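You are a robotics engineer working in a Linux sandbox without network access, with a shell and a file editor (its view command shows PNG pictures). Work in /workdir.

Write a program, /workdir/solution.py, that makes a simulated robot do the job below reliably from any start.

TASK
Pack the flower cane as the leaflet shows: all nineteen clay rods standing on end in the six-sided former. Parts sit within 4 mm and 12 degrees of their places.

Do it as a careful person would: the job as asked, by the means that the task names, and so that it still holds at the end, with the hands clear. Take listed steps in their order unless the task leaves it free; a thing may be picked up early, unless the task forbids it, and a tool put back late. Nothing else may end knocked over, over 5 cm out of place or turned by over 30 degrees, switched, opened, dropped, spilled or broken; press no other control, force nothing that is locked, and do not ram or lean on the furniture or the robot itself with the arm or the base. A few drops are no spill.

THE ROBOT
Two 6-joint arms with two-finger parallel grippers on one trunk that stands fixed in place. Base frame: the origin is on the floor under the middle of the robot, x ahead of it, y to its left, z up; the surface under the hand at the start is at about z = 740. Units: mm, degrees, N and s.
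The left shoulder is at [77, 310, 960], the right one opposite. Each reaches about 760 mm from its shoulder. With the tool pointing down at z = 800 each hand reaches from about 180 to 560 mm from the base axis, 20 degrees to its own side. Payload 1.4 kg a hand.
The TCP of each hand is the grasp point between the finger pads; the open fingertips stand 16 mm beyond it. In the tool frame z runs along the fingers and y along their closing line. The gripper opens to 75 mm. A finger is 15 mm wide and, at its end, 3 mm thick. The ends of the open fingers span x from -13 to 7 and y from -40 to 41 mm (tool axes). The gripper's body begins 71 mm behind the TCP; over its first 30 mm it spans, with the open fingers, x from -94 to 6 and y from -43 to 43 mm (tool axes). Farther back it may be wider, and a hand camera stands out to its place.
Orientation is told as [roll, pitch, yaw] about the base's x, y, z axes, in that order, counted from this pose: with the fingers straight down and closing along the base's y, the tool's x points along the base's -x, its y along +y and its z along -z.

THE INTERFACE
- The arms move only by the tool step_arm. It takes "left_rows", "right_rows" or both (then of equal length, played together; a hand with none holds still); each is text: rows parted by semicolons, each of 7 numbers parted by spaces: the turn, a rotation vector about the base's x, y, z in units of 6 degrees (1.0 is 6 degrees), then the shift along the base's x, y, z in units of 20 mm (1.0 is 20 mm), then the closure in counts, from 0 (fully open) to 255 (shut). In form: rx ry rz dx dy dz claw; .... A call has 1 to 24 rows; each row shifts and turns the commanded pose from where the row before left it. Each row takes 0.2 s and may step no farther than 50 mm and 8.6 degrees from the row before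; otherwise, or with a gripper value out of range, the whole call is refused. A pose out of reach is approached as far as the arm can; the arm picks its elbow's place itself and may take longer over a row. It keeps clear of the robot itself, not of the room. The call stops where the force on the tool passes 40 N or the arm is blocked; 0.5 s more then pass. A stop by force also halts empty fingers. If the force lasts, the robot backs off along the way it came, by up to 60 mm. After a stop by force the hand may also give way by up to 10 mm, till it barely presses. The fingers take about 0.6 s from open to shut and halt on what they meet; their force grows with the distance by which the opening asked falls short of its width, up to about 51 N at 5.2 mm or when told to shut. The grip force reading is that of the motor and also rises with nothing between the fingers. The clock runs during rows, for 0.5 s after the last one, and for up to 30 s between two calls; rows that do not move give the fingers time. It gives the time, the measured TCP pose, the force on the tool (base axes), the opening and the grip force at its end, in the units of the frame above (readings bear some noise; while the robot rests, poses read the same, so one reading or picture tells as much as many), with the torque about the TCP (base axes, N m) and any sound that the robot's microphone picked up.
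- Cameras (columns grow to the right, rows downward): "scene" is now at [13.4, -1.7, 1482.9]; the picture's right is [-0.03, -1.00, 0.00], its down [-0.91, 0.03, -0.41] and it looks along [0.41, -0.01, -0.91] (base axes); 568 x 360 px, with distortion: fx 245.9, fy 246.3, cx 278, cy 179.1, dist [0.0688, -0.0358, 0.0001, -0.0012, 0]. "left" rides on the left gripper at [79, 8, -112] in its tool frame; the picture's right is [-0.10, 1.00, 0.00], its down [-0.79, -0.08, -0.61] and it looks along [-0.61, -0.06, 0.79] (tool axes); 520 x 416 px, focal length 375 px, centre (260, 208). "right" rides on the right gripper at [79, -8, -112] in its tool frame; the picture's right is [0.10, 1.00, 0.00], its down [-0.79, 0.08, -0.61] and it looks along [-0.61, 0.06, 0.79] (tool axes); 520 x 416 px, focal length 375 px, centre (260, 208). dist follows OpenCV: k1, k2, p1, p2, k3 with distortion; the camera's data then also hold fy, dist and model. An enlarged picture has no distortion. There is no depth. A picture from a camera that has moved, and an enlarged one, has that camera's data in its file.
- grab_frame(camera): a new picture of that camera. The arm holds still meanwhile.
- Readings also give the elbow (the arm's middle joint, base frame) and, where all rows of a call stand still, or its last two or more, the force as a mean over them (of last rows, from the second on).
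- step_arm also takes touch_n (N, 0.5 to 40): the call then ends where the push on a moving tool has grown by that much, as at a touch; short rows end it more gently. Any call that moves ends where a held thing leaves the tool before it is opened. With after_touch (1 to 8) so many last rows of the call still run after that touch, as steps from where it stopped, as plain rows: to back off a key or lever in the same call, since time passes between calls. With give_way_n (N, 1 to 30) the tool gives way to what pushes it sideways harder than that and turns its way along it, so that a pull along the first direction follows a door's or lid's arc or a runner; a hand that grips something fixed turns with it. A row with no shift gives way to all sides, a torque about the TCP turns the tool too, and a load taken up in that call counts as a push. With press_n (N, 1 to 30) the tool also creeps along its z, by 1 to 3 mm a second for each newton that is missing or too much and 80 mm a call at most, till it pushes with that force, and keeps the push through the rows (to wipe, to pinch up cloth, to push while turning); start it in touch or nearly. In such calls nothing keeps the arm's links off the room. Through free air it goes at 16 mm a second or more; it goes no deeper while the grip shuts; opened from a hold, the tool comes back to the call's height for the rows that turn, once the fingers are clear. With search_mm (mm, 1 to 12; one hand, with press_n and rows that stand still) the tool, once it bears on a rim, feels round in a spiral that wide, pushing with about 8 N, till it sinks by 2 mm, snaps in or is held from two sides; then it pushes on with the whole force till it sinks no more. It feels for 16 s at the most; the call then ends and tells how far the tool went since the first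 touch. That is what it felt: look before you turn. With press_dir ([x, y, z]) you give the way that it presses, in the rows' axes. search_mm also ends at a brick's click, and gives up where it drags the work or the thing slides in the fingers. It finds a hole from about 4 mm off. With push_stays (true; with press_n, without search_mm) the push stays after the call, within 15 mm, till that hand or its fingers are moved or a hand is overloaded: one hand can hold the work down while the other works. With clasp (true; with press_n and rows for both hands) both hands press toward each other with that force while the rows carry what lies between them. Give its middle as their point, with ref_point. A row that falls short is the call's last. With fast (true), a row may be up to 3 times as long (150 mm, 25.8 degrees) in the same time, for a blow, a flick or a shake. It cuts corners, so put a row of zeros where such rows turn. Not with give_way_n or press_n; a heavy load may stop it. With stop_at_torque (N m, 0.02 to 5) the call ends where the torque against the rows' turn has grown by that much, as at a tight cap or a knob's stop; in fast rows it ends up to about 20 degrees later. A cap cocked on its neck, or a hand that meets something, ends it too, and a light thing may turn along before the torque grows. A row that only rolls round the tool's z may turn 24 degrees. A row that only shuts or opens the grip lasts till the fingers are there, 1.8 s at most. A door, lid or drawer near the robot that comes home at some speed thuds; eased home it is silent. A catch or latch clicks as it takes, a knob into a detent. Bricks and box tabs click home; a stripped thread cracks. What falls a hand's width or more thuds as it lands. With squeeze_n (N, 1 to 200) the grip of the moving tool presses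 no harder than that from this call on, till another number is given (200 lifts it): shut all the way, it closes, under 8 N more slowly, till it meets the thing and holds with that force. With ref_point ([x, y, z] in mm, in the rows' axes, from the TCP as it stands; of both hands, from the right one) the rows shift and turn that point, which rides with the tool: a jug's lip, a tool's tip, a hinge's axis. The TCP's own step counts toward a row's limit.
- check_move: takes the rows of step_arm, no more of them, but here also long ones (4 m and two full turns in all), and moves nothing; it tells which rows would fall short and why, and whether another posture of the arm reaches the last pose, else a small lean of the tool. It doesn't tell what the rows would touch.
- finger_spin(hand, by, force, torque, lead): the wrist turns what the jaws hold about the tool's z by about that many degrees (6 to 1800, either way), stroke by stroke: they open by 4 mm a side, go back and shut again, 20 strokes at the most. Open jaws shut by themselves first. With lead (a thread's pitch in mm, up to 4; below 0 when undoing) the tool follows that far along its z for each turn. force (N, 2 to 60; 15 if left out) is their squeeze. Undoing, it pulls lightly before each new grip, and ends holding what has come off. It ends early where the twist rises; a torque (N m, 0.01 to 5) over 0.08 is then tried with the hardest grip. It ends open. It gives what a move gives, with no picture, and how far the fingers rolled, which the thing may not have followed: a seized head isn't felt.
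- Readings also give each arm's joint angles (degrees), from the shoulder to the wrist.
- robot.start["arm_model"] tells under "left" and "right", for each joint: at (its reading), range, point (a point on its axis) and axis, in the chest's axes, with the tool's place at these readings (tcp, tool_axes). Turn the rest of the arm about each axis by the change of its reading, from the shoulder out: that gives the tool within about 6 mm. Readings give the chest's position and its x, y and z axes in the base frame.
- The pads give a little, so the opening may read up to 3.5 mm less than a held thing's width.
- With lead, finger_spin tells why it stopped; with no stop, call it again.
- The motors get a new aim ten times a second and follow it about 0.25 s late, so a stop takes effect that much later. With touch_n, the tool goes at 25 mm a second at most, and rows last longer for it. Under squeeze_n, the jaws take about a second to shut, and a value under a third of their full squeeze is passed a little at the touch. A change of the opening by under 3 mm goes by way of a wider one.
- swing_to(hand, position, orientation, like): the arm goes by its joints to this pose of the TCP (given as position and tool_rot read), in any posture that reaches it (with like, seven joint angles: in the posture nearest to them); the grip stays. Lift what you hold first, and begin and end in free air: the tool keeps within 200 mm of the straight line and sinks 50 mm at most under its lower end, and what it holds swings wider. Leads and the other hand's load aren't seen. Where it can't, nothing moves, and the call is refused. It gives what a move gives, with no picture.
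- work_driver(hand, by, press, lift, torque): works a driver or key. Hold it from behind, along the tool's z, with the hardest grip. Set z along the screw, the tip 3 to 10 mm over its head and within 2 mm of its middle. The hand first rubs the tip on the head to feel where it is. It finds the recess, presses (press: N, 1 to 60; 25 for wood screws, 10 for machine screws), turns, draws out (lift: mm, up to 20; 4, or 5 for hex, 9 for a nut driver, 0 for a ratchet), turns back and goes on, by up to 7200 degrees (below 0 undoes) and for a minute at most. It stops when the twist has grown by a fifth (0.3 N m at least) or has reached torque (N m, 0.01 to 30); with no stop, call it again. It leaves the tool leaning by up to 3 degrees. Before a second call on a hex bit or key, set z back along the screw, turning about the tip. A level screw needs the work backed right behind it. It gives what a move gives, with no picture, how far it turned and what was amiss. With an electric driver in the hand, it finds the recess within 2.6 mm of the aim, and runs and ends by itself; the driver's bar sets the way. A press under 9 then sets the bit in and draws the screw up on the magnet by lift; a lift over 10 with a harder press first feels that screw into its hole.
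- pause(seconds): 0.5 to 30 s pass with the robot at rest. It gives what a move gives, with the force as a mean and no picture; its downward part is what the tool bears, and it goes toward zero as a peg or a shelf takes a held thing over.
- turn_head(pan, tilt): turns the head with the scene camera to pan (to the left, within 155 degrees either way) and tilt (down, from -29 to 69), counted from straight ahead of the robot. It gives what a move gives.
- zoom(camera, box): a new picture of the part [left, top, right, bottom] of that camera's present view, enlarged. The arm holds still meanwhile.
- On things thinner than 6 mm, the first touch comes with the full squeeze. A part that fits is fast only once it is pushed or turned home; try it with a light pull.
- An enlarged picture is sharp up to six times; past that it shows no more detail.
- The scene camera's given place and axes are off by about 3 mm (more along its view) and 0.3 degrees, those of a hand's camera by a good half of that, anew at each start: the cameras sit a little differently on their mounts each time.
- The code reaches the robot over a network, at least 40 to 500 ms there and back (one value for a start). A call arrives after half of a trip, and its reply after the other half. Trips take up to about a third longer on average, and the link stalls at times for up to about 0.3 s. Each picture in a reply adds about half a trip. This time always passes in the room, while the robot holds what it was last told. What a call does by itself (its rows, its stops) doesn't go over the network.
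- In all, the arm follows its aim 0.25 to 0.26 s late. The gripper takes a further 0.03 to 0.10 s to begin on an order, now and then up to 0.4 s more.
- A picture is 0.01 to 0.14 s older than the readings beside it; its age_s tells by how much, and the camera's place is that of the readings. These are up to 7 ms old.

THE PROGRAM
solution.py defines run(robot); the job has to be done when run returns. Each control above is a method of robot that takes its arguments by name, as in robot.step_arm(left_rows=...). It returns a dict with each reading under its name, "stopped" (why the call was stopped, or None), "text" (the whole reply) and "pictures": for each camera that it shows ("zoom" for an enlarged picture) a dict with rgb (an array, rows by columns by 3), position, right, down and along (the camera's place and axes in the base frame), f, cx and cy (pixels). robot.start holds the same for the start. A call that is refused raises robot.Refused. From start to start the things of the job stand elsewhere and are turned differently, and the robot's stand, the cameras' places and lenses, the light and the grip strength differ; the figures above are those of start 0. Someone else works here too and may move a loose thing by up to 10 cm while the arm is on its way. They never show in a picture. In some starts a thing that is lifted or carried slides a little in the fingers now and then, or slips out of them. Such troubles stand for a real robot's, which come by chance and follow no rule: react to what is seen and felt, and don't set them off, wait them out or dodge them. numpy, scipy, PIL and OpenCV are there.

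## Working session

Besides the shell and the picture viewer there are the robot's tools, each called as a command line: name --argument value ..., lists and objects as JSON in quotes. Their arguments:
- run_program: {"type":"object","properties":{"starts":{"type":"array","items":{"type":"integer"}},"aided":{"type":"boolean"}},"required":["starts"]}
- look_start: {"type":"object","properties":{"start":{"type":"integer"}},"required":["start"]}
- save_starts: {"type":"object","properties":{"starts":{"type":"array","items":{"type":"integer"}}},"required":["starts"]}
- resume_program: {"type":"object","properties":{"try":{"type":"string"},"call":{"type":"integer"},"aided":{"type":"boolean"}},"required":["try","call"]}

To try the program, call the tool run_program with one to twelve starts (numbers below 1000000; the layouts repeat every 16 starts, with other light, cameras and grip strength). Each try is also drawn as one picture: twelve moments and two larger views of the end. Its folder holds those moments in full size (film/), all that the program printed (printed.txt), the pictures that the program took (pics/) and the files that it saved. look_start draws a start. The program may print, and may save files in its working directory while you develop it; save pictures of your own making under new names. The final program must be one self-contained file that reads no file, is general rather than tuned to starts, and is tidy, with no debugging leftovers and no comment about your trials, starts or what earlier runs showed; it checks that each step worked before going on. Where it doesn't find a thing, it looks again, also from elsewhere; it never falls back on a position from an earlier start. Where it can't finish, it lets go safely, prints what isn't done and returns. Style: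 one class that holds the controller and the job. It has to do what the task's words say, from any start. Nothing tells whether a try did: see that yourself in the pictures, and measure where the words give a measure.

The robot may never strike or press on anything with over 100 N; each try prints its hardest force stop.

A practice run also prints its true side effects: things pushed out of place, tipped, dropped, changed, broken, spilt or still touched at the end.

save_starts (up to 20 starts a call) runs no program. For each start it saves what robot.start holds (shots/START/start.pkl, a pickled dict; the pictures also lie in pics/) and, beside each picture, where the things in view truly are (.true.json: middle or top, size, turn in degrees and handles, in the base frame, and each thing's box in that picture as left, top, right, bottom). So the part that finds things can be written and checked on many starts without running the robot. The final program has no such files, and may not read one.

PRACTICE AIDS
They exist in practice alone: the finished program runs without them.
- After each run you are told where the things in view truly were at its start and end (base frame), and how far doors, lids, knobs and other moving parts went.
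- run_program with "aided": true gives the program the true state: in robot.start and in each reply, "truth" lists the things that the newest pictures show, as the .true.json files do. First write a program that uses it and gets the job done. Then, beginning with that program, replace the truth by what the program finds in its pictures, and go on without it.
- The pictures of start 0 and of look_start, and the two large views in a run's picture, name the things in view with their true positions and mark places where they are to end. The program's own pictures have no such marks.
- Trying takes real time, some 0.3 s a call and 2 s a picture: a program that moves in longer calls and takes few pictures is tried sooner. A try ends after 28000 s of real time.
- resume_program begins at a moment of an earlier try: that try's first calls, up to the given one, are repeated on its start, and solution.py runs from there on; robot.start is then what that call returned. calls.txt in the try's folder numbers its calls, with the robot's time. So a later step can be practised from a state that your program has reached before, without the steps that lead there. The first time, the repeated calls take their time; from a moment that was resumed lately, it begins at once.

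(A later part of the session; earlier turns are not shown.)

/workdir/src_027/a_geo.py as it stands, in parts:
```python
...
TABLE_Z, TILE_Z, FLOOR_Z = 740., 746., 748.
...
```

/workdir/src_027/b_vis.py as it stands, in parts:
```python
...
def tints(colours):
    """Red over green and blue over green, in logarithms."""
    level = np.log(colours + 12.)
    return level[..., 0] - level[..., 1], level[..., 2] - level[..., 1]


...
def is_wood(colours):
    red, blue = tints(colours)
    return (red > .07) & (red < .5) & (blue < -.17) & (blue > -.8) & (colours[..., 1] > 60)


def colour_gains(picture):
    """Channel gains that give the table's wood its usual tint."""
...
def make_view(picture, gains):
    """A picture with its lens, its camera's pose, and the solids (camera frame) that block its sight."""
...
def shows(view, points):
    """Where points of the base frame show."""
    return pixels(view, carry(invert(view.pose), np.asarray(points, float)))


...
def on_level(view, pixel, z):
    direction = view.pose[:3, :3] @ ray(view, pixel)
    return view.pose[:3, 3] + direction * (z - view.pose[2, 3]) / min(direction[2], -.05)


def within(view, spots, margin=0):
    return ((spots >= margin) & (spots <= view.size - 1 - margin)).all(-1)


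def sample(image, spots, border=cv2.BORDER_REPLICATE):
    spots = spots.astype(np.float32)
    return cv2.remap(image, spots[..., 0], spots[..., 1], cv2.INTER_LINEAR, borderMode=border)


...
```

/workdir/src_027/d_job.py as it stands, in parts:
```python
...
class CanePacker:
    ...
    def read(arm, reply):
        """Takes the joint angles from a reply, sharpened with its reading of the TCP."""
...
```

```bash
cd /workdir && grep -n -E "MEND|TROUBLE|plan |set down|stray|survey|grip |fits|askew|STOP|final" runs/027_start225/log.txt | cut -c1-190 | sed -n 1,120p
```

```text
3:12 9 survey [457.97 -50.83] -0.4 17 32 [('leaf', array([ 373.01, -466.01,  746.15]))]
25:37 73   stray filler 1.0 32 54 [ 481.69 -182.58  760.13]
32:45 96   stray filler 0.81 44 86 [ 351.04 -191.77  753.88]
34:45 96 plan filler 30 right [ 457.03 -236.42  763.  ] cost 6.9 width 14.4 play 15 True tilt 10
37:49 115   fits filler [(0.98, -84)]
39:49 115 plan filler 30 right [ 456.83 -237.92  761.56] cost 6.5 width 14.4 play 15 True tilt 10
42:54 126   grip 14.3 14.4
65:71 157 plan filler -30 right [ 463.55 -293.31  763.  ] cost 0.3 width 14.4 play 15 True tilt 15
67:74 165   fits filler [(1.0, -84)]
69:74 165 plan filler -30 right [ 463.38 -294.92  761.41] cost 0.8 width 14.4 play 15 True tilt 15
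72:79 176   grip 14.3 14.4
99:97 207 plan filler 90 right [ 378.19 -244.82  763.  ] cost 5.1 width 14.4 play 15 False tilt -0
101:99 214   fits filler [(0.98, -78)]
103:99 214 plan filler 90 right [ 377.21 -247.41  762.24] cost 5.2 width 14.4 play 15 False tilt -0
106:104 225   grip 14.0 14.4
108:106 229 set down [ 290. -280.  757.] 5.1 stands True lean 0.0
112:113 247 plan filler 90 right [ 289.45 -279.31  757.  ] cost 0.3 width 14.4 play 15 True tilt 20
114:116 256   fits filler [(1.0, 0)]
116:116 256 plan filler 90 right [ 289.69 -279.88  756.81] cost 0.3 width 14.4 play 15 True tilt 20
119:121 267   grip 14.0 14.4
142:138 297 plan filler 150 right [ 405.49 -303.75  763.  ] cost 4.8 width 14.4 play 15 False tilt -0
144:140 304   fits filler [(0.98, -87)]
146:140 304 plan filler 150 right [ 404.69 -306.96  761.76] cost 5.1 width 14.4 play 15 False tilt -0
149:145 316   grip 14.3 14.4
151:147 319 set down [ 290. -280.  757.] 4.8 stands True lean 0.0
155:154 338 plan filler 150 right [ 288.31 -280.71  757.  ] cost 0.0 width 14.4 play 15 True tilt 10
157:157 347   fits filler [(0.99, 0)]
159:157 347 plan filler 150 right [ 288.47 -281.79  756.61] cost 0.0 width 14.4 play 15 True tilt 10
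162:162 358   grip 14.0 14.4
185:179 388 plan filler -90 right [ 481.69 -182.58  760.13] cost 8.4 width 14.8 play 15 False tilt -5
187:182 397   fits filler [(0.95, -122)]
189:182 397 plan filler -90 right [ 478.55 -182.6   760.65] cost 1.6 width 14.4 play 15 True tilt 5
191:184 400   fits filler [(0.95, -123)]
193:184 400 plan filler -90 right [ 479.23 -182.69  760.56] cost 0.1 width 14.4 play 15 True tilt 5
199:192 421   grip 14.3 14.4
222:208 447 plan filler -150 right [ 351.04 -191.77  753.88] cost 18.7 width 36.6 play 15 False tilt 30
224:211 456   fits filler [(1.0, -19)]
226:211 456 plan filler -150 right [ 351.62 -194.46  759.81] cost 2.5 width 14.4 play 15 True tilt 0
228:213 461   fits filler [(0.96, -19)]
230:213 461 plan filler -150 right [ 353.18 -193.88  761.89] cost 0.0 width 14.4 play 15 True tilt -0
233:218 472   grip 14.0 14.4
257:236 505 plan leaf 0 right [ 467.33 -354.34  757.  ] cost 1.4 width 26.6 play 15 True tilt 25
259:239 513   fits leaf [(0.87, -85)]
261:239 513 plan leaf 0 right [ 464.44 -355.02  759.56] cost 1.7 width 26.6 play 15 True tilt 25
264:244 524   grip 26.2 26.6
298:267 566 plan leaf 60 right [ 500.98 -607.51  757.  ] cost 1.7 width 26.6 play 15 True tilt 30
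300:270 576   fits leaf []
301:270 576   askew 0.22 18 53 [ 500.32 -622.1   762.84]
302:270 576 TROUBLE the leaf rod isn't where it was
304:280 585 survey [457.97 -50.83] -0.4 12 26 [('leaf', array([ 372.44, -465.93,  746.15]))]
307:283 598 plan leaf 60 right [ 488.59 -646.92  757.  ] cost 2.5 width 26.6 play 15 True tilt 35
309:286 608   fits leaf []
310:286 608   askew 0.21 24 51 [ 471.93 -652.56  762.79]
311:286 608 TROUBLE the leaf rod isn't where it was
313:296 618 survey [457.97 -50.83] -0.4 12 34 [('leaf', array([ 372.56, -465.8 ,  746.15]))]
316:299 631 plan leaf 60 right [ 465.6 -670.8  757. ] cost 1.8 width 26.6 play 15 True tilt 30
318:302 642   fits leaf []
319:302 642   askew 0.08 1 54 [ 460.52 -668.71  740.79]
320:302 642 TROUBLE the leaf rod isn't where it was
322:312 651 survey [457.97 -50.83] -0.4 12 30 [('leaf', array([ 372.92, -464.64,  746.15]))]
325:315 664 plan leaf 60 right [ 393.26 -361.99  757.  ] cost 0.7 width 26.6 play 15 True tilt -10
327:317 670   fits leaf [(1.0, -73)]
329:317 670 plan leaf 60 right [ 390.41 -363.35  761.02] cost 0.9 width 26.6 play 15 True tilt -10
332:322 682   grip 26.2 26.6
363:344 726 plan leaf -60 left [456.16 274.66 757.  ] cost 5.9 width 26.6 play 15 False tilt 0
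366:348 743   fits leaf [(0.99, -94)]
368:348 743 plan leaf -60 left [453.92 276.13 759.94] cost 5.9 width 26.6 play 15 False tilt -0
371:353 755   grip 26.5 26.6
373:355 758 set down [370. 120. 757.] 5.4 stands True lean 0.0
377:362 776 plan leaf -60 right [369.81 120.01 757.  ] cost 1.2 width 26.6 play 15 True tilt 20
380:367 792   fits leaf [(0.94, -30)]
382:367 792 plan leaf -60 right [368.77 121.   759.65] cost 0.8 width 26.6 play 15 True tilt 20
388:375 812   grip 26.5 26.6
390:378 816 set down [370.  80. 757.] 5.1 stands True lean 0.0
394:385 833 plan leaf -60 right [370.73  79.15 757.  ] cost 0.4 width 26.6 play 15 True tilt 20
396:387 836   fits leaf [(0.93, -60)]
398:387 836 plan leaf -60 right [371.43  78.96 758.95] cost 0.5 width 26.6 play 15 True tilt 20
401:392 846   grip 26.2 26.6
424:408 875 MEND leaf -60 [-7.36  2.07 -0.    0.   -1.59] right cost 0.3 gap 49.1 [ 1.15  0.5  11.42] tilt 15
435:420 896 plan leaf 120 left [448.61 333.5  757.  ] cost 1.2 width 26.6 play 15 True tilt -10
438:424 910   fits leaf [(1.0, -95)]
440:424 910 plan leaf 120 left [447.26 334.73 759.89] cost 1.1 width 26.6 play 15 True tilt -10
443:429 921   grip 26.2 26.6
470:448 958 plan leaf 180 left [530.09 284.15 757.  ] cost 0.8 width 26.6 play 15 True tilt 20
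472:451 967   fits leaf [(0.88, -85)]
474:451 967 plan leaf 180 left [529.12 284.66 759.87] cost 1.2 width 26.6 play 15 True tilt 20
478:457 981   grip 26.2 26.6
506:476 1014 plan leaf -120 right [ 372.92 -464.64  746.15] cost 10.3 width 25.9 play 15 False tilt 40
509:480 1029   fits leaf [(0.92, 'ly')]
511:480 1029 plan leaf -120 right [ 371.57 -470.01  746.83] cost 9.9 width 25.8 play 15 False tilt 40
515:486 1046   grip 25.1 25.8
517:488 1049 set down [ 250.64 -279.79  757.52] 8.2 stands True lean 8.0
522:497 1074 plan leaf -120 right [ 252.39 -279.53  757.  ] cost 0.2 width 26.6 play 15 True tilt 5
524:499 1078   fits leaf [(0.95, -91)]
526:499 1078 plan leaf -120 right [ 251.53 -279.82  755.72] cost 0.2 width 26.6 play 15 True tilt 5
530:505 1092   grip 26.2 26.6
553:521 1119 MEND leaf -120 [-6.44 -1.87  0.    0.   -0.83] right cost 0.3 gap 47.2 [ 1.15 -1.15 10.48] tilt 5
565:534 1144 plan petal 30 right [477.68 102.67 757.  ] cost 6.2 width 19.3 play 15 True tilt 35
567:536 1152   fits petal [(0.77, -92)]
569:536 1152 plan petal 30 right [473.47 104.41 763.29] cost 9.1 width 19.3 play 15 True tilt 40
572:541 1164   grip 18.9 19.3
608:565 1212 MEND petal 30 [-1.55 -0.02 -0.    0.   -0.77] left cost 1.7 gap 45.9 [ 8.85 -2.52 12.75] tilt 30
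627:585 1264 plan petal 90 left [537.63 225.49 757.  ] cost 2.0 width 19.9 play 15 True tilt 25
629:588 1274   fits petal [(0.85, -86)]
631:588 1274 plan petal 90 left [536.54 226.77 760.26] cost 7.2 width 19.9 play 15 False tilt 20
634:593 1285   grip 19.2 19.9
636:595 1288 set down [370.  80. 757.] 5.6 stands True lean 0.0
640:603 1309 plan petal 90 left [368.93  81.01 757.  ] cost 1.0 width 19.3 play 15 True tilt 25
642:606 1316   fits petal [(0.79, 149)]
644:606 1316 plan petal 90 left [369.3  80.9 756.3] cost 1.0 width 19.3 play 15 True tilt 25
647:611 1328   grip 18.9 19.3
672:629 1363 plan petal -30 left [463.13 216.04 757.  ] cost 2.2 width 19.9 play 15 True tilt 30
674:632 1372   fits petal [(0.81, -92)]
676:632 1372 plan petal -30 left [460.23 217.28 759.77] cost 7.8 width 19.9 play 15 False tilt 10
678:634 1376   fits petal [(0.86, -93)]
680:634 1376 plan petal -30 left [461.03 217.21 760.02] cost 6.1 width 19.9 play 15 False tilt 5
683:639 1388   grip 19.7 19.9
685:641 1391 set down [370. 120. 757.] 5.3 stands True lean 0.0
689:648 1409 plan petal -30 right [369.96 119.26 757.  ] cost 1.2 width 19.3 play 15 True tilt 20
692:653 1425   fits petal [(0.83, -30)]
```

View /workdir/runs/027_start225/film.png

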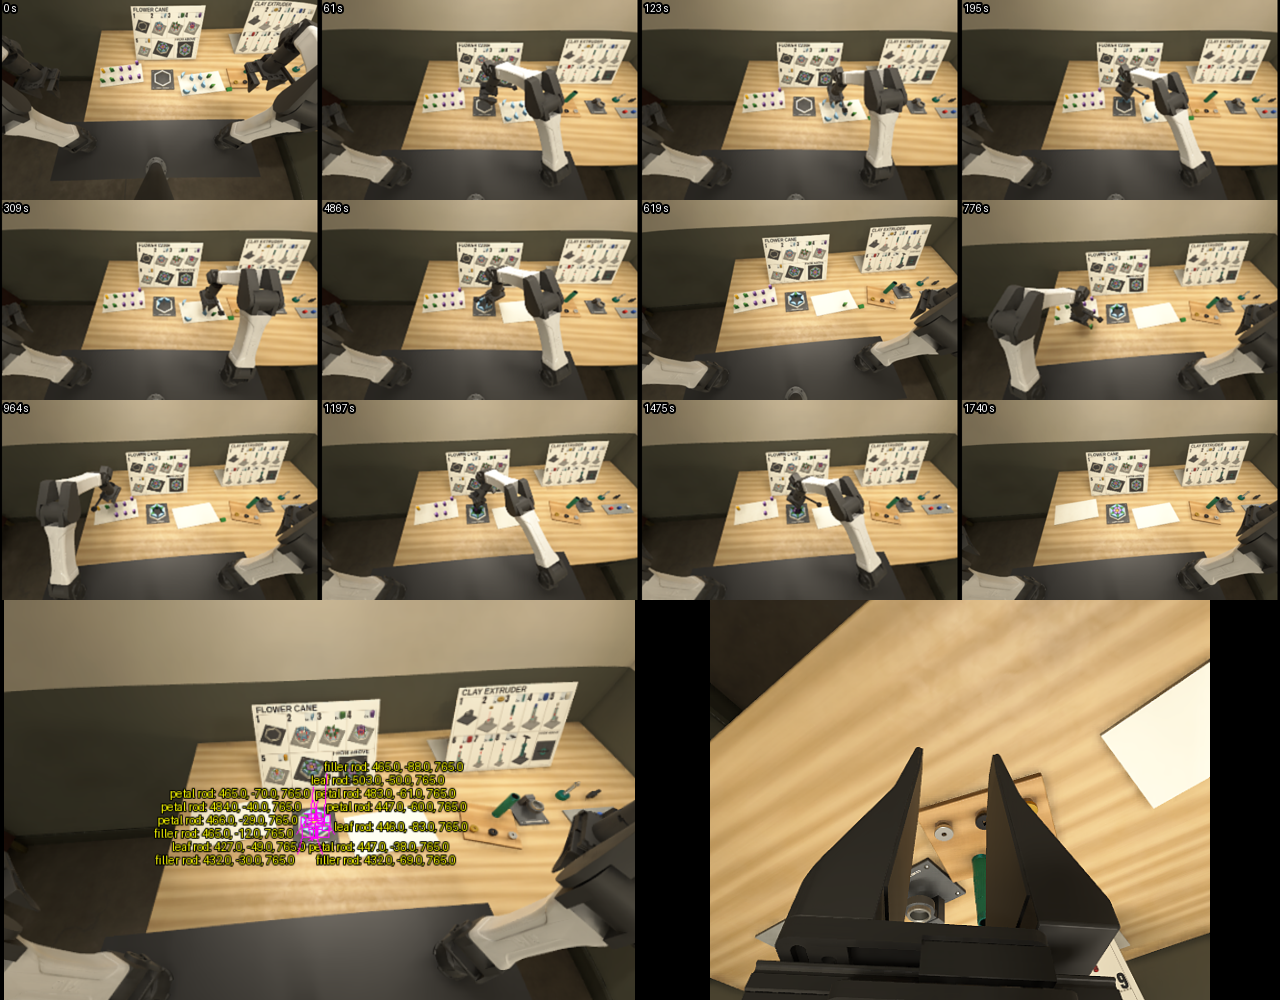

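```bash
cd /workdir && ls runs/027_start225/pics | head -20; ls runs/027_start225/pics | grep -E "^(26|27|28)" | head -40; cat tmp/t_scene.py; cat tmp/mo.py; sed -n 296,304p runs/027_start225/log.txt | cut -c1-200
```

```text
000_left.json
000_left.png
000_right.json
000_right.png
000_scene.json
000_scene.png
007_scene.json
007_scene.png
008_zoom.json
008_zoom.png
009_zoom.json
009_zoom.png
010_zoom.json
010_zoom.png
011_zoom.json
011_zoom.png
012_zoom.json
012_zoom.png
013_zoom.json
013_zoom.png
262_right.json
262_right.png
266_right.json
266_right.png
268_right.json
268_right.png
271_right.json
271_right.png
275_zoom.json
275_zoom.png
279_right.json
279_right.png
286_zoom.json
286_zoom.png
import sys,pickle,glob,time
exec(open('src/a_geo.py').read());exec(open('src/b_vis.py').read())
np.set_printoptions(precision=1,suppress=True,linewidth=170)
ims=[]
for f in sorted(glob.glob('runs/01[01]*/log.pkl')):
    st,log=pickle.load(open(f,'rb'));t0=time.time()
    P=[l for l in log if l[0]=='grab_frame'][0][2]['pictures']['scene'];g=colour_gains(P);S=make_view(P,g);Z=[make_view(l[2]['pictures']['zoom'],g) for l in log if l[0]=='zoom' and l[1]['camera']=='scene']
    truth={tuple(t['centre']):t for l in log[:12] for t in l[2].get('truth',[]) if 'rod' in t['name']}
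    sc,F=spot_former(S);cards=spot_leaflets(S);out=[]
    for kind in KINDS:
        found=[]
        for v in Z:
            ig=np.zeros(v.covered.shape,np.uint8)
            for c in cards: paint(ig,shows(v,c))
            found+=spot_rods(v,kind,ig)
        found.sort(key=lambda f:-f[0]);keep=[]
        for fit,T in found:
            if all(apart(T,K)>15 for _,K in keep): keep.append((fit,T))
        n=1 if kind=='centre' else 6;s=''
        for i,(fit,T) in enumerate(keep):
            tt=[t for t in truth.values() if kind in t['name'] and np.linalg.norm(np.array(t['centre'][:2])-T[:2,3])<15]
            if i>=n: s+=' X%.2f%s'%(fit,T[:2,3].round().astype(int))
            elif tt:
                t=tt[0];e=T[:3,3]-t['centre'];dy=(heading(T)-t['yaw']+180)%360-180;ly=t['centre'][2]<755
                if abs(e[2])>2 or np.abs(e).max()>14 or (abs(dy)>12 and not ly) or ly==stands(T) or fit<.6: s+=' [%.2f %s dy%d %s %s]'%(fit,e,dy,'st' if stands(T) else 'ly',t['centre'])
            elif kind=='centre' or fit<.6 or not stands(T): s+=' (%.2f %s %s)'%(fit,T[:3,3].round().astype(int),'st' if stands(T) else 'ly')
        if len(keep)<n: s+=' MISSING'
        if s: out.append(kind[0]+s)
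    print(f[14:17],'%.2f'%sc,len(cards),'%.0fs'%(time.time()-t0),' | '.join(out))
    im=np.uint8(S.image).copy()
    for c in cards:
        cv2.polylines(im,[np.int32(shows(S,c[[0,1,3,2]]))],True,(255,0,0))
    ims.append(im[40:230,130:568])
cv2.imwrite('tmp/a.png',np.vstack([np.hstack(ims[i:i+4]) for i in range(0,16,4)])[...,::-1])
import sys
from PIL import Image
def mont(files,out,cols=2,scale=1.0):
    ims=[Image.open(f).convert('RGB') for f in files]
    w=max(i.width for i in ims);h=max(i.height for i in ims)
    rows=(len(ims)+cols-1)//cols
    M=Image.new('RGB',(w*cols,h*rows))
    for k,i in enumerate(ims): M.paste(i,((k%cols)*w,(k//cols)*h))
    if scale!=1: M=M.resize((int(M.width*scale),int(M.height*scale)),Image.LANCZOS)
    M.save(out)
if __name__=='__main__':
    mont(sys.argv[4:],sys.argv[1],int(sys.argv[2]),float(sys.argv[3]))
267 566   placed leaf 0 1.0 72 [ 0.37 -0.43  0.    0.    0.    1.06] dz 0.1
267 566    other filler 30 0.82 66 [ 0.45  0.85 -0.    0.    0.   -0.11] dz 0.2
267 566 plan leaf 60 right [ 500.98 -607.51  757.  ] cost 1.7 width 26.6 play 15 True tilt 30
267 566   travel 2 2.0 [25.05  9.34]
270 576   fits leaf []
270 576   askew 0.22 18 53 [ 500.32 -622.1   762.84]
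270 576 TROUBLE the leaf rod isn't where it was
271 580   travel 1 14.0 [30. 30.]
280 585 survey [457.97 -50.83] -0.4 12 26 [('leaf', array([ 372.44, -465.93,  746.15]))]
```

```bash
cd /workdir && R=runs/027_start225; ls $R/pics/*.png | awk -F/ '{print $NF}' | tr '\n' ' ' | cut -c1-1500; python tmp/mo.py tmp/a.png 3 0.8 $R/pics/007_scene.png $R/pics/008_zoom.png $R/pics/009_zoom.png $R/pics/010_zoom.png $R/pics/011_zoom.png $R/pics/012_zoom.png $R/pics/013_zoom.png $R/pics/271_right.png $R/pics/275_zoom.png
```

```text
000_left.png 000_right.png 000_scene.png 007_scene.png 008_zoom.png 009_zoom.png 010_zoom.png 011_zoom.png 012_zoom.png 013_zoom.png 016_left.png 017_left.png 019_left.png 022_left.png 026_left.png 032_right.png 033_right.png 035_right.png 038_right.png 042_right.png 045_right.png 046_zoom.png 049_right.png 056_left.png 057_zoom.png 063_right.png 071_zoom.png 077_right.png 079_right.png 081_right.png 085_right.png 090_zoom.png 093_right.png 102_zoom.png 106_right.png 108_right.png 110_right.png 114_right.png 116_right.png 121_zoom.png 123_right.png 131_zoom.png 134_right.png 143_right.png 151_zoom.png 156_right.png 158_right.png 160_right.png 163_right.png 168_zoom.png 170_right.png 178_zoom.png 180_right.png 190_right.png 197_zoom.png 202_right.png 204_right.png 206_right.png 209_right.png 214_zoom.png 217_right.png 219_right.png 230_zoom.png 233_right.png 235_right.png 238_right.png 241_right.png 245_zoom.png 248_right.png 251_right.png 258_zoom.png 262_right.png 266_right.png 268_right.png 271_right.png 275_zoom.png 279_right.png 286_zoom.png 290_right.png 292_right.png 295_right.png 298_right.png 301_right.png 304_right.png 308_zoom.png 312_right.png 316_scene.png 317_zoom.png 318_zoom.png 319_zoom.png 320_zoom.png 321_zoom.png 322_zoom.png 325_zoom.png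 328_right.png 333_scene.png 334_zoom.png 335_zoom.png 336_zoom.png 337_zoom.png 338_zoom.png 339_zoom.png 342_zoom.png 345_right.png 350_scene.png 351_zoom.png 352_zoom.png 353_zoom.png 354_zoom.png 355_zoom.png 356_zoom.p
```

View /workdir/tmp/a.png

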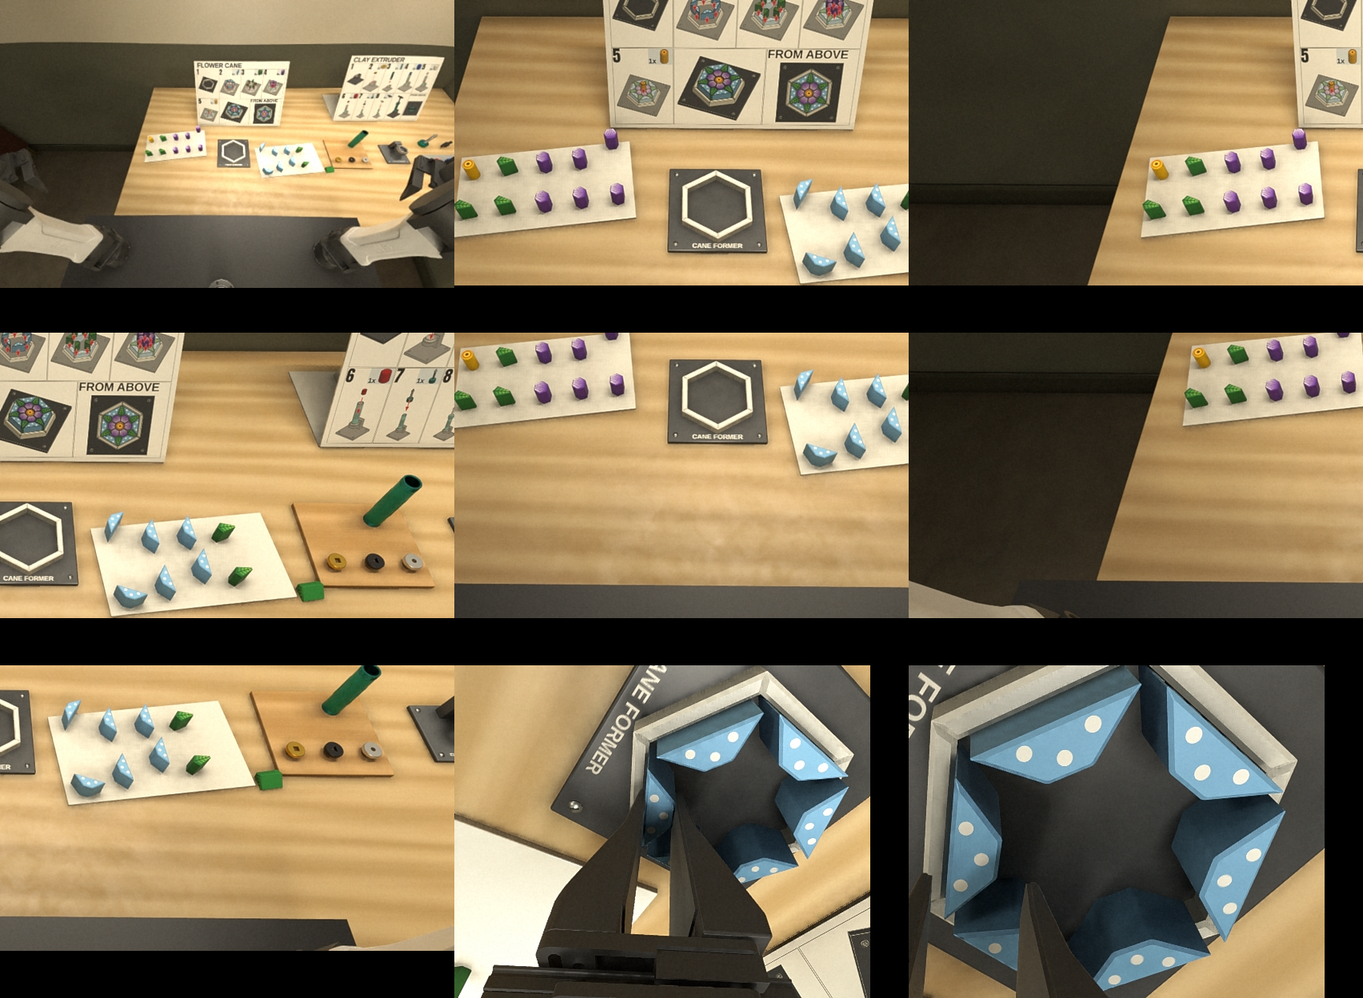

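```bash
cd /workdir && ls shots | tr '\n' ' '; echo; ls runs | wc -l; ls runs | tr '\n' ' '; cat runs/027_start225/pics/010_zoom.json; ls shots/$(ls shots | head -1)/ shots/$(ls shots | head -1)/pics
```

```text
0 1 10 11 12 13 14 15 2 3 4 5 6 7 8 9 
82
002_start1 003_start0 004_start10 005_start10 006_start10 007_start7 007_start8 008_start10 009_start12 009_start14 009_start2 009_start3 010_start101 010_start103 010_start110 010_start124 010_start136 010_start147 011_start160 011_start161 011_start162 011_start164 011_start166 011_start169 011_start170 011_start171 011_start173 011_start175 012_start160 013_start160 013_start161 013_start162 014_start160 015_start162 015_start164 015_start170 015_start175 016_start162 016_start170 016_start175 017_start162 017_start175 018_start162 018_start166 018_start170 018_start175 019_start175 020_start101 020_start162 020_start164 020_start171 021_start171 022_start160 022_start166 022_start169 022_start175 023_start193 023_start195 023_start197 023_start199 023_start200 023_start203 023_start204 023_start206 024_start208 024_start209 024_start213 024_start216 024_start218 024_start219 024_start220 024_start222 025_start209 026_start209 027_start224 027_start225 027_start229 027_start231 027_start232 027_start235 027_start236 027_start238 {"position": [24.0, 0.0, 1493.1], "right": [0.0006, -1.0, 0.0], "down": [-0.8387, -0.0005, -0.5446], "along": [0.5446, 0.0003, -0.8387], "f": 693.2, "cx": -6.9, "cy": 226.2, "age_s": 0.069}shots/0/:
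pics
start.pkl

shots/0/pics:
000_left.json
000_left.png
000_left.true.json
000_right.json
000_right.png
000_right.true.json
000_scene.json
000_scene.png
000_scene.true.json
```

save_starts --starts '[1000,1001,1002,1003,1004,1005,1006,1007,1008,1009,1010,1011,1012,1013,1014,1015,1016,1017,1018,1019]'

```text
shots/1000: start.pkl, pics/000_scene.true.json, pics/000_right.true.json, pics/000_left.true.json
shots/1001: start.pkl, pics/000_scene.true.json, pics/000_right.true.json, pics/000_left.true.json
shots/1002: start.pkl, pics/000_scene.true.json, pics/000_right.true.json, pics/000_left.true.json
shots/1003: start.pkl, pics/000_scene.true.json, pics/000_right.true.json, pics/000_left.true.json
shots/1004: start.pkl, pics/000_scene.true.json, pics/000_right.true.json, pics/000_left.true.json
shots/1005: start.pkl, pics/000_scene.true.json, pics/000_right.true.json, pics/000_left.true.json
shots/1006: start.pkl, pics/000_scene.true.json, pics/000_right.true.json, pics/000_left.true.json
shots/1007: start.pkl, pics/000_scene.true.json, pics/000_right.true.json, pics/000_left.true.json
shots/1008: start.pkl, pics/000_scene.true.json, pics/000_right.true.json, pics/000_left.true.json
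shots/1009: start.pkl, pics/000_scene.true.json, pics/000_right.true.json, pics/000_left.true.json
shots/1010: start.pkl, pics/000_scene.true.json, pics/000_right.true.json, pics/000_left.true.json
shots/1011: start.pkl, pics/000_scene.true.json, pics/000_right.true.json, pics/000_left.true.json
shots/1012: start.pkl, pics/000_scene.true.json, pics/000_right.true.json, pics/000_left.true.json
shots/1013: start.pkl, pics/000_scene.true.json, pics/000_right.true.json, pics/000_left.true.json
shots/1014: start.pkl, pics/000_scene.true.json, pics/000_right.true.json, pics/000_left.true.json
shots/1015: start.pkl, pics/000_scene.true.json, pics/000_right.true.json, pics/000_left.true.json
shots/1016: start.pkl, pics/000_scene.true.json, pics/000_right.true.json, pics/000_left.true.json
shots/1017: start.pkl, pics/000_scene.true.json, pics/000_right.true.json, pics/000_left.true.json
shots/1018: start.pkl, pics/000_scene.true.json, pics/000_right.true.json, pics/000_left.true.json
shots/1019: start.pkl, pics/000_scene.true.json, pics/000_right.true.json, pics/000_left.true.json
```

save_starts --starts '[1020,1021,1022,1023,1024,1025,1026,1027,1028,1029,1030,1031,1032,1033,1034,1035,1036,1037,1038,1039]'

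```text
shots/1020: start.pkl, pics/000_scene.true.json, pics/000_right.true.json, pics/000_left.true.json
shots/1021: start.pkl, pics/000_scene.true.json, pics/000_right.true.json, pics/000_left.true.json
shots/1022: start.pkl, pics/000_scene.true.json, pics/000_right.true.json, pics/000_left.true.json
shots/1023: start.pkl, pics/000_scene.true.json, pics/000_right.true.json, pics/000_left.true.json
shots/1024: start.pkl, pics/000_scene.true.json, pics/000_right.true.json, pics/000_left.true.json
shots/1025: start.pkl, pics/000_scene.true.json, pics/000_right.true.json, pics/000_left.true.json
shots/1026: start.pkl, pics/000_scene.true.json, pics/000_right.true.json, pics/000_left.true.json
shots/1027: start.pkl, pics/000_scene.true.json, pics/000_right.true.json, pics/000_left.true.json
shots/1028: start.pkl, pics/000_scene.true.json, pics/000_right.true.json, pics/000_left.true.json
shots/1029: start.pkl, pics/000_scene.true.json, pics/000_right.true.json, pics/000_left.true.json
shots/1030: start.pkl, pics/000_scene.true.json, pics/000_right.true.json, pics/000_left.true.json
shots/1031: start.pkl, pics/000_scene.true.json, pics/000_right.true.json, pics/000_left.true.json
shots/1032: start.pkl, pics/000_scene.true.json, pics/000_right.true.json, pics/000_left.true.json
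shots/1033: start.pkl, pics/000_scene.true.json, pics/000_right.true.json, pics/000_left.true.json
shots/1034: start.pkl, pics/000_scene.true.json, pics/000_right.true.json, pics/000_left.true.json
shots/1035: start.pkl, pics/000_scene.true.json, pics/000_right.true.json, pics/000_left.true.json
shots/1036: start.pkl, pics/000_scene.true.json, pics/000_right.true.json, pics/000_left.true.json
shots/1037: start.pkl, pics/000_scene.true.json, pics/000_right.true.json, pics/000_left.true.json
shots/1038: start.pkl, pics/000_scene.true.json, pics/000_right.true.json, pics/000_left.true.json
shots/1039: start.pkl, pics/000_scene.true.json, pics/000_right.true.json, pics/000_left.true.json
```

```bash
cd /workdir && cat > tmp/t_col.py <<'E'
import sys,glob,json,os
exec(open('src/a_geo.py').read());exec(open('src/b_vis.py').read())
from PIL import Image
np.set_printoptions(precision=2,suppress=True,linewidth=190)
def load(f):
    p=json.load(open(f[:-4]+'.json'));p['rgb']=np.array(Image.open(f).convert('RGB'));return p
seen=set()
for d in sorted(glob.glob('runs/0[12]*'),reverse=True):
    s=int(d.split('start')[1])
    fs=sorted(glob.glob(d+'/pics/*_scene.png'))
    if s in seen or len(fs)<2 or '000' not in fs[0][-14:]: continue
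    seen.add(s)
    P=load(fs[1]);n=int(os.path.basename(fs[1])[:3])
    c=cv2.blur(P['rgb'],(3,3)).astype(float);w=c[is_wood(c)&(c[...,1]>100)]
    r,b=np.median(tints(w),1)
    Z=load(d+'/pics/%03d_zoom.png'%(n+1));cz=cv2.blur(Z['rgb'],(3,3)).astype(float);wz=cz[is_wood(cz)&(cz[...,1]>100)];rz,bz=np.median(tints(wz),1)
    g=colour_gains(P)
    print(s,'wood',np.median(w,0).round(),'%.2f %.2f'%(r,b),'zoom',np.median(wz,0).round(),'%.2f %.2f'%(rz,bz),'gains',g,'sat %.2f'%(P['rgb'].max(2)>252).mean())
E
python tmp/t_col.py
```

```text
238 wood [143. 119.  86.] 0.16 -0.29 zoom [129. 108.  79.] 0.16 -0.28 gains [1.   1.   0.98] sat 0.00
236 wood [186. 154. 106.] 0.17 -0.37 zoom [166. 136.  86.] 0.19 -0.40 gains [0.99 1.   1.02] sat 0.00
235 wood [182. 154. 109.] 0.20 -0.36 zoom [164. 129.  85.] 0.23 -0.38 gains [0.96 1.   1.02] sat 0.00
232 wood [159. 133.  90.] 0.15 -0.37 zoom [142. 119.  79.] 0.16 -0.37 gains [1.01 1.   1.02] sat 0.00
231 wood [180. 148. 105.] 0.18 -0.33 zoom [167. 137.  93.] 0.18 -0.34 gains [0.98 1.   1.  ] sat 0.00
229 wood [150. 130.  94.] 0.17 -0.31 zoom [143. 114.  78.] 0.20 -0.34 gains [0.99 1.   0.99] sat 0.00
225 wood [201. 176. 131.] 0.12 -0.31 zoom [201. 166. 109.] 0.19 -0.39 gains [1.04 1.   0.99] sat 0.12
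224 wood [158. 131.  89.] 0.17 -0.36 zoom [141. 115.  78.] 0.18 -0.35 gains [0.99 1.   1.02] sat 0.00
222 wood [169. 143. 101.] 0.15 -0.33 zoom [151. 127.  86.] 0.16 -0.34 gains [1.01 1.   1.  ] sat 0.00
220 wood [158. 130.  90.] 0.19 -0.37 zoom [145. 115.  76.] 0.21 -0.37 gains [0.97 1.   1.02] sat 0.00
219 wood [133. 114.  83.] 0.12 -0.24 zoom [133. 108.  73.] 0.20 -0.35 gains [1.04 1.   0.96] sat 0.00
218 wood [126. 107.  81.] 0.12 -0.23 zoom [123. 108.  88.] 0.08 -0.18 gains [1.04 1.   0.96] sat 0.00
216 wood [169. 143.  95.] 0.19 -0.38 zoom [156. 126.  82.] 0.20 -0.39 gains [0.97 1.   1.03] sat 0.00
213 wood [149. 130.  93.] 0.16 -0.32 zoom [144. 116.  78.] 0.19 -0.35 gains [1.   1.   0.99] sat 0.00
209 wood [131. 108.  79.] 0.17 -0.32 zoom [125. 103.  74.] 0.17 -0.30 gains [0.99 1.   1.  ] sat 0.00
208 wood [195. 165. 118.] 0.17 -0.35 zoom [180. 148.  97.] 0.18 -0.37 gains [0.99 1.   1.01] sat 0.01
206 wood [180. 145. 102.] 0.22 -0.36 zoom [168. 133.  86.] 0.23 -0.39 gains [0.94 1.   1.02] sat 0.00
204 wood [188. 159. 117.] 0.18 -0.33 zoom [170. 138.  92.] 0.20 -0.36 gains [0.98 1.   1.  ] sat 0.00
203 wood [149. 127.  91.] 0.17 -0.35 zoom [139. 113.  75.] 0.19 -0.36 gains [0.99 1.   1.01] sat 0.00
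200 wood [139. 121.  85.] 0.12 -0.32 zoom [124. 109.  77.] 0.12 -0.31 gains [1.04 1.   0.99] sat 0.00
199 wood [149. 129.  94.] 0.16 -0.32 zoom [143. 116.  79.] 0.19 -0.35 gains [1.   1.   0.99] sat 0.00
197 wood [140. 121.  83.] 0.13 -0.33 zoom [129. 111.  78.] 0.13 -0.32 gains [1.03 1.   1.  ] sat 0.00
195 wood [224. 183. 127.] 0.18 -0.35 zoom [201. 165. 111.] 0.19 -0.36 gains [0.98 1.   1.01] sat 0.09
193 wood [177. 143.  98.] 0.21 -0.38 zoom [161. 127.  83.] 0.22 -0.39 gains [0.95 1.   1.03] sat 0.00
175 wood [162. 133.  90.] 0.20 -0.35 zoom [147. 116.  77.] 0.22 -0.36 gains [0.96 1.   1.02] sat 0.00
169 wood [144. 125.  93.] 0.16 -0.31 zoom [138. 113.  78.] 0.18 -0.33 gains [1.   1.   0.99] sat 0.00
166 wood [176. 155. 115.] 0.16 -0.33 zoom [160. 131.  86.] 0.19 -0.38 gains [1. 1. 1.] sat 0.00
160 wood [195. 166. 116.] 0.14 -0.33 zoom [174. 148. 100.] 0.15 -0.34 gains [1.02 1.   1.  ] sat 0.00
171 wood [187. 152. 114.] 0.21 -0.31 zoom [174. 136.  90.] 0.23 -0.36 gains [0.95 1.   0.99] sat 0.00
164 wood [148. 124.  85.] 0.18 -0.38 zoom [140. 113.  73.] 0.20 -0.39 gains [0.98 1.   1.03] sat 0.00
162 wood [155. 132.  92.] 0.15 -0.35 zoom [142. 118.  80.] 0.16 -0.35 gains [1.01 1.   1.01] sat 0.00
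101 wood [169. 151. 114.] 0.15 -0.29 zoom [163. 135.  91.] 0.18 -0.35 gains [1.01 1.   0.97] sat 0.00
170 wood [144. 121.  86.] 0.18 -0.35 zoom [135. 108.  73.] 0.20 -0.35 gains [0.98 1.   1.01] sat 0.00Traceback (most recent call last):
  File "/workdir/tmp/t_col.py", line 16, in <module>
    Z=load(d+'/pics/%03d_zoom.png'%(n+1));cz=cv2.blur(Z['rgb'],(3,3)).astype(float);wz=cz[is_wood(cz)&(cz[...,1]>100)];rz,bz=np.median(tints(wz),1)
  File "/workdir/tmp/t_col.py", line 6, in load
    p=json.load(open(f[:-4]+'.json'));p['rgb']=np.array(Image.open(f).convert('RGB'));return p
                ~~~~^^^^^^^^^^^^^^^^
FileNotFoundError: [Errno 2] No such file or directory: 'runs/013_start161/pics/006_zoom.json'
```

```bash
cd /workdir && cat > tmp/t_col.py <<'E'
import sys,glob,json,os
exec(open('src/a_geo.py').read());exec(open('src/b_vis.py').read())
from PIL import Image
np.set_printoptions(precision=2,suppress=True,linewidth=190)
def load(f):
    p=json.load(open(f[:-4]+'.json'));p['rgb']=np.array(Image.open(f).convert('RGB'));return p
def surveys():
    seen=set()
    for d in sorted(glob.glob('runs/0[12]*'),reverse=True):
        s=int(d.split('start')[1])
        fs=sorted(glob.glob(d+'/pics/*_scene.png'))
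        if s in seen or len(fs)<2 or '000' not in fs[0][-14:]: continue
        n=int(os.path.basename(fs[1])[:3])
        if not all(os.path.exists(d+'/pics/%03d_zoom.png'%(n+k)) for k in range(1,7)): continue
        seen.add(s)
        yield s,load(fs[1]),[load(d+'/pics/%03d_zoom.png'%(n+k)) for k in range(1,7)]
def table_colours(P):
    v=make_view(P,np.ones(3));g=np.stack(np.meshgrid(np.arange(230,660,4.),np.arange(-500,500,4.),[TABLE_Z]),-1)[:,:,0]
    sp=shows(v,g);c=sample(cv2.blur(P['rgb'],(3,3)).astype(np.float32),sp)[within(v,sp,2)]
    return c
def wood(c):
    w=c[is_wood(c)&(c[...,1]>90)&(c.max(-1)<243)];return np.median(tints(w),1),len(w),np.median(w[:,1])
if __name__=='__main__':
  for s,P,Z in surveys():
    a,n,g=wood(table_colours(P));b,m,h=wood(np.vstack([table_colours(z) for z in Z]))
    gains=np.exp(np.array([.18-b[0],0,-.36-b[1]]))
    out=[]
    for gn in (colour_gains(P),gains):
      v=make_view(Z[2],gn);r,bl=tints(v.image)
      cnt,lab,st,mid=cv2.connectedComponentsWithStats(cv2.morphologyEx(np.uint8((r<-.2)&(bl<-.05)),cv2.MORPH_OPEN,np.ones((3,3))))
      bar=[];lf=[]
      for k in range(1,cnt):
        if st[k,4]>150 and on_level(v,mid[k],760)[0]<680:
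            t=np.array([np.median(r[lab==k]),np.median(bl[lab==k])]);(bar if t[1]>.8*t[0] else lf).append(t)
      out.append('bar %s leaf %s'%(bar[0] if bar else '-',np.mean(lf,0) if lf else '-'))
    print(s,a,int(g),b,int(h),'|',' | '.join(out))
E
python tmp/t_col.py
```

```text
238 [ 0.16 -0.29] 119 [ 0.17 -0.28] 102 | bar [-0.74 -0.32] leaf [-0.53 -0.57] | bar [-0.73 -0.36] leaf [-0.52 -0.61]
236 [ 0.18 -0.38] 168 [ 0.18 -0.39] 138 | bar [-0.75 -0.41] leaf [-0.57 -0.68] | bar [-0.75 -0.4 ] leaf [-0.56 -0.67]
235 [ 0.21 -0.37] 156 [ 0.22 -0.38] 132 | bar - leaf [-0.51 -0.63] | bar - leaf [-0.51 -0.63]
232 [ 0.15 -0.36] 139 [ 0.16 -0.36] 116 | bar [-0.74 -0.36] leaf [-0.61 -0.65] | bar [-0.74 -0.38] leaf [-0.61 -0.67]
231 [ 0.18 -0.32] 154 [ 0.18 -0.33] 135 | bar [-0.72 -0.38] leaf [-0.48 -0.6 ] | bar [-0.72 -0.4 ] leaf [-0.46 -0.63]
229 [ 0.19 -0.34] 132 [ 0.2  -0.34] 113 | bar [-0.74 -0.42] leaf [-0.51 -0.63] | bar [-0.75 -0.43] leaf [-0.52 -0.63]
225 [ 0.19 -0.39] 180 [ 0.19 -0.38] 173 | bar [-0.68 -0.46] leaf [-0.49 -0.7 ] | bar [-0.72 -0.43] leaf [-0.52 -0.67]
224 [ 0.17 -0.35] 134 [ 0.18 -0.35] 113 | bar [-0.76 -0.4 ] leaf [-0.51 -0.64] | bar [-0.75 -0.42] leaf [-0.51 -0.66]
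222 [ 0.15 -0.33] 152 [ 0.16 -0.34] 128 | bar [-0.71 -0.4 ] leaf [-0.48 -0.62] | bar [-0.7  -0.41] leaf [-0.47 -0.64]
220 [ 0.2  -0.38] 136 [ 0.21 -0.37] 113 | bar [-0.75 -0.42] leaf [-0.58 -0.66] | bar [-0.75 -0.43] leaf [-0.58 -0.66]
219 [ 0.2  -0.36] 112 [ 0.21 -0.36] 102 | bar [-0.72 -0.45] leaf [-0.48 -0.66] | bar [-0.76 -0.42] leaf [-0.52 -0.63]
218 [ 0.2  -0.37] 102 [ 0.2  -0.36] 95 | bar [-0.7  -0.42] leaf [-0.48 -0.7 ] | bar [-0.73 -0.39] leaf [-0.52 -0.67]
216 [ 0.19 -0.39] 144 [ 0.2  -0.38] 122 | bar [-0.75 -0.35] leaf [-0.6  -0.67] | bar [-0.75 -0.35] leaf [-0.6  -0.68]
213 [ 0.18 -0.35] 132 [ 0.19 -0.36] 114 | bar [-0.73 -0.45] leaf [-0.5  -0.63] | bar [-0.74 -0.44] leaf [-0.51 -0.63]
209 [ 0.18 -0.32] 106 [ 0.18 -0.31] 94 | bar [-0.75 -0.35] leaf [-0.56 -0.61] | bar [-0.75 -0.38] leaf [-0.56 -0.64]
208 [ 0.17 -0.36] 174 [ 0.17 -0.37] 150 | bar [-0.74 -0.38] leaf [-0.51 -0.67] | bar [-0.73 -0.39] leaf [-0.5  -0.68]
206 [ 0.23 -0.38] 152 [ 0.23 -0.39] 132 | bar [-0.67 -0.43] leaf [-0.47 -0.64] | bar [-0.67 -0.41] leaf [-0.47 -0.63]
204 [ 0.19 -0.35] 172 [ 0.19 -0.36] 143 | bar [-0.74 -0.4 ] leaf [-0.58 -0.66] | bar [-0.73 -0.41] leaf [-0.57 -0.66]
203 [ 0.18 -0.36] 130 [ 0.19 -0.36] 110 | bar - leaf [-0.52 -0.62] | bar - leaf [-0.52 -0.63]
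200 [ 0.12 -0.31] 121 [ 0.12 -0.31] 106 | bar [-0.77 -0.34] leaf [-0.63 -0.63] | bar [-0.76 -0.37] leaf [-0.62 -0.66]
199 [ 0.17 -0.34] 137 [ 0.19 -0.34] 114 | bar [-0.72 -0.37] leaf [-0.5  -0.63] | bar [-0.72 -0.38] leaf [-0.5  -0.63]
197 [ 0.13 -0.32] 119 [ 0.14 -0.32] 106 | bar [-0.79 -0.38] leaf [-0.53 -0.58] | bar [-0.78 -0.41] leaf [-0.52 -0.61]
195 [ 0.19 -0.35] 177 [ 0.19 -0.35] 160 | bar [-0.76 -0.37] leaf [-0.51 -0.65] | bar [-0.74 -0.39] leaf [-0.5  -0.67]
193 [ 0.22 -0.38] 149 [ 0.23 -0.39] 123 | bar [-0.74 -0.4 ] leaf [-0.56 -0.66] | bar [-0.73 -0.4 ] leaf [-0.55 -0.66]
175 [ 0.2  -0.36] 136 [ 0.22 -0.36] 113 | bar [-0.75 -0.37] leaf [-0.5  -0.61] | bar [-0.75 -0.38] leaf [-0.49 -0.63]
169 [ 0.17 -0.34] 125 [ 0.18 -0.34] 110 | bar [-0.78 -0.4 ] leaf [-0.5  -0.64] | bar [-0.78 -0.41] leaf [-0.5  -0.65]
166 [ 0.17 -0.36] 161 [ 0.18 -0.38] 138 | bar [-0.76 -0.42] leaf [-0.52 -0.66] | bar [-0.76 -0.41] leaf [-0.52 -0.65]
160 [ 0.14 -0.32] 176 [ 0.15 -0.33] 149 | bar [-0.76 -0.38] leaf [-0.49 -0.65] | bar [-0.74 -0.4 ] leaf [-0.48 -0.67]
171 [ 0.22 -0.34] 165 [ 0.23 -0.35] 139 | bar [-0.72 -0.45] leaf [-0.47 -0.63] | bar [-0.72 -0.45] leaf [-0.46 -0.63]
164 [ 0.19 -0.39] 128 [ 0.2  -0.39] 109 | bar [-0.74 -0.39] leaf [-0.5  -0.66] | bar [-0.74 -0.39] leaf [-0.5  -0.66]
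162 [ 0.15 -0.35] 138 [ 0.16 -0.35] 116 | bar [-0.76 -0.42] leaf [-0.52 -0.62] | bar [-0.75 -0.43] leaf [-0.52 -0.64]
101 [ 0.17 -0.33] 166 [ 0.17 -0.34] 141 | bar [-0.74 -0.47] leaf [-0.49 -0.63] | bar [-0.74 -0.46] leaf [-0.49 -0.63]
170 [ 0.19 -0.37] 120 [ 0.2  -0.36] 104 | bar [-0.74 -0.37] leaf [-0.53 -0.65] | bar [-0.74 -0.38] leaf [-0.53 -0.66]
173 [ 0.16 -0.33] 136 [ 0.17 -0.33] 118 | bar [-0.76 -0.36] leaf [-0.5  -0.63] | bar [-0.76 -0.38] leaf [-0.5  -0.65]
161 [ 0.14 -0.32] 180 [ 0.14 -0.33] 157 | bar [-0.74 -0.37] leaf [-0.55 -0.63] | bar [-0.73 -0.4 ] leaf [-0.54 -0.65]
147 [ 0.18 -0.36] 139 [ 0.19 -0.36] 121 | bar [-0.76 -0.37] leaf [-0.52 -0.65] | bar [-0.76 -0.39] leaf [-0.51 -0.66]
136 [ 0.17 -0.32] 132 [ 0.18 -0.32] 116 | bar [-0.74 -0.35] leaf [-0.6  -0.64] | bar [-0.74 -0.38] leaf [-0.59 -0.67]
124 [ 0.19 -0.37] 167 [ 0.19 -0.38] 143 | bar [-0.73 -0.4 ] leaf [-0.56 -0.68] | bar [-0.72 -0.39] leaf [-0.56 -0.66]
110 [ 0.16 -0.35] 126 [ 0.17 -0.35] 110 | bar [-0.74 -0.36] leaf [-0.52 -0.61] | bar [-0.73 -0.38] leaf [-0.51 -0.63]
103 [ 0.15 -0.32] 144 [ 0.16 -0.32] 129 | bar [-0.73 -0.36] leaf [-0.5 -0.6] | bar [-0.72 -0.39] leaf [-0.49 -0.63]
```

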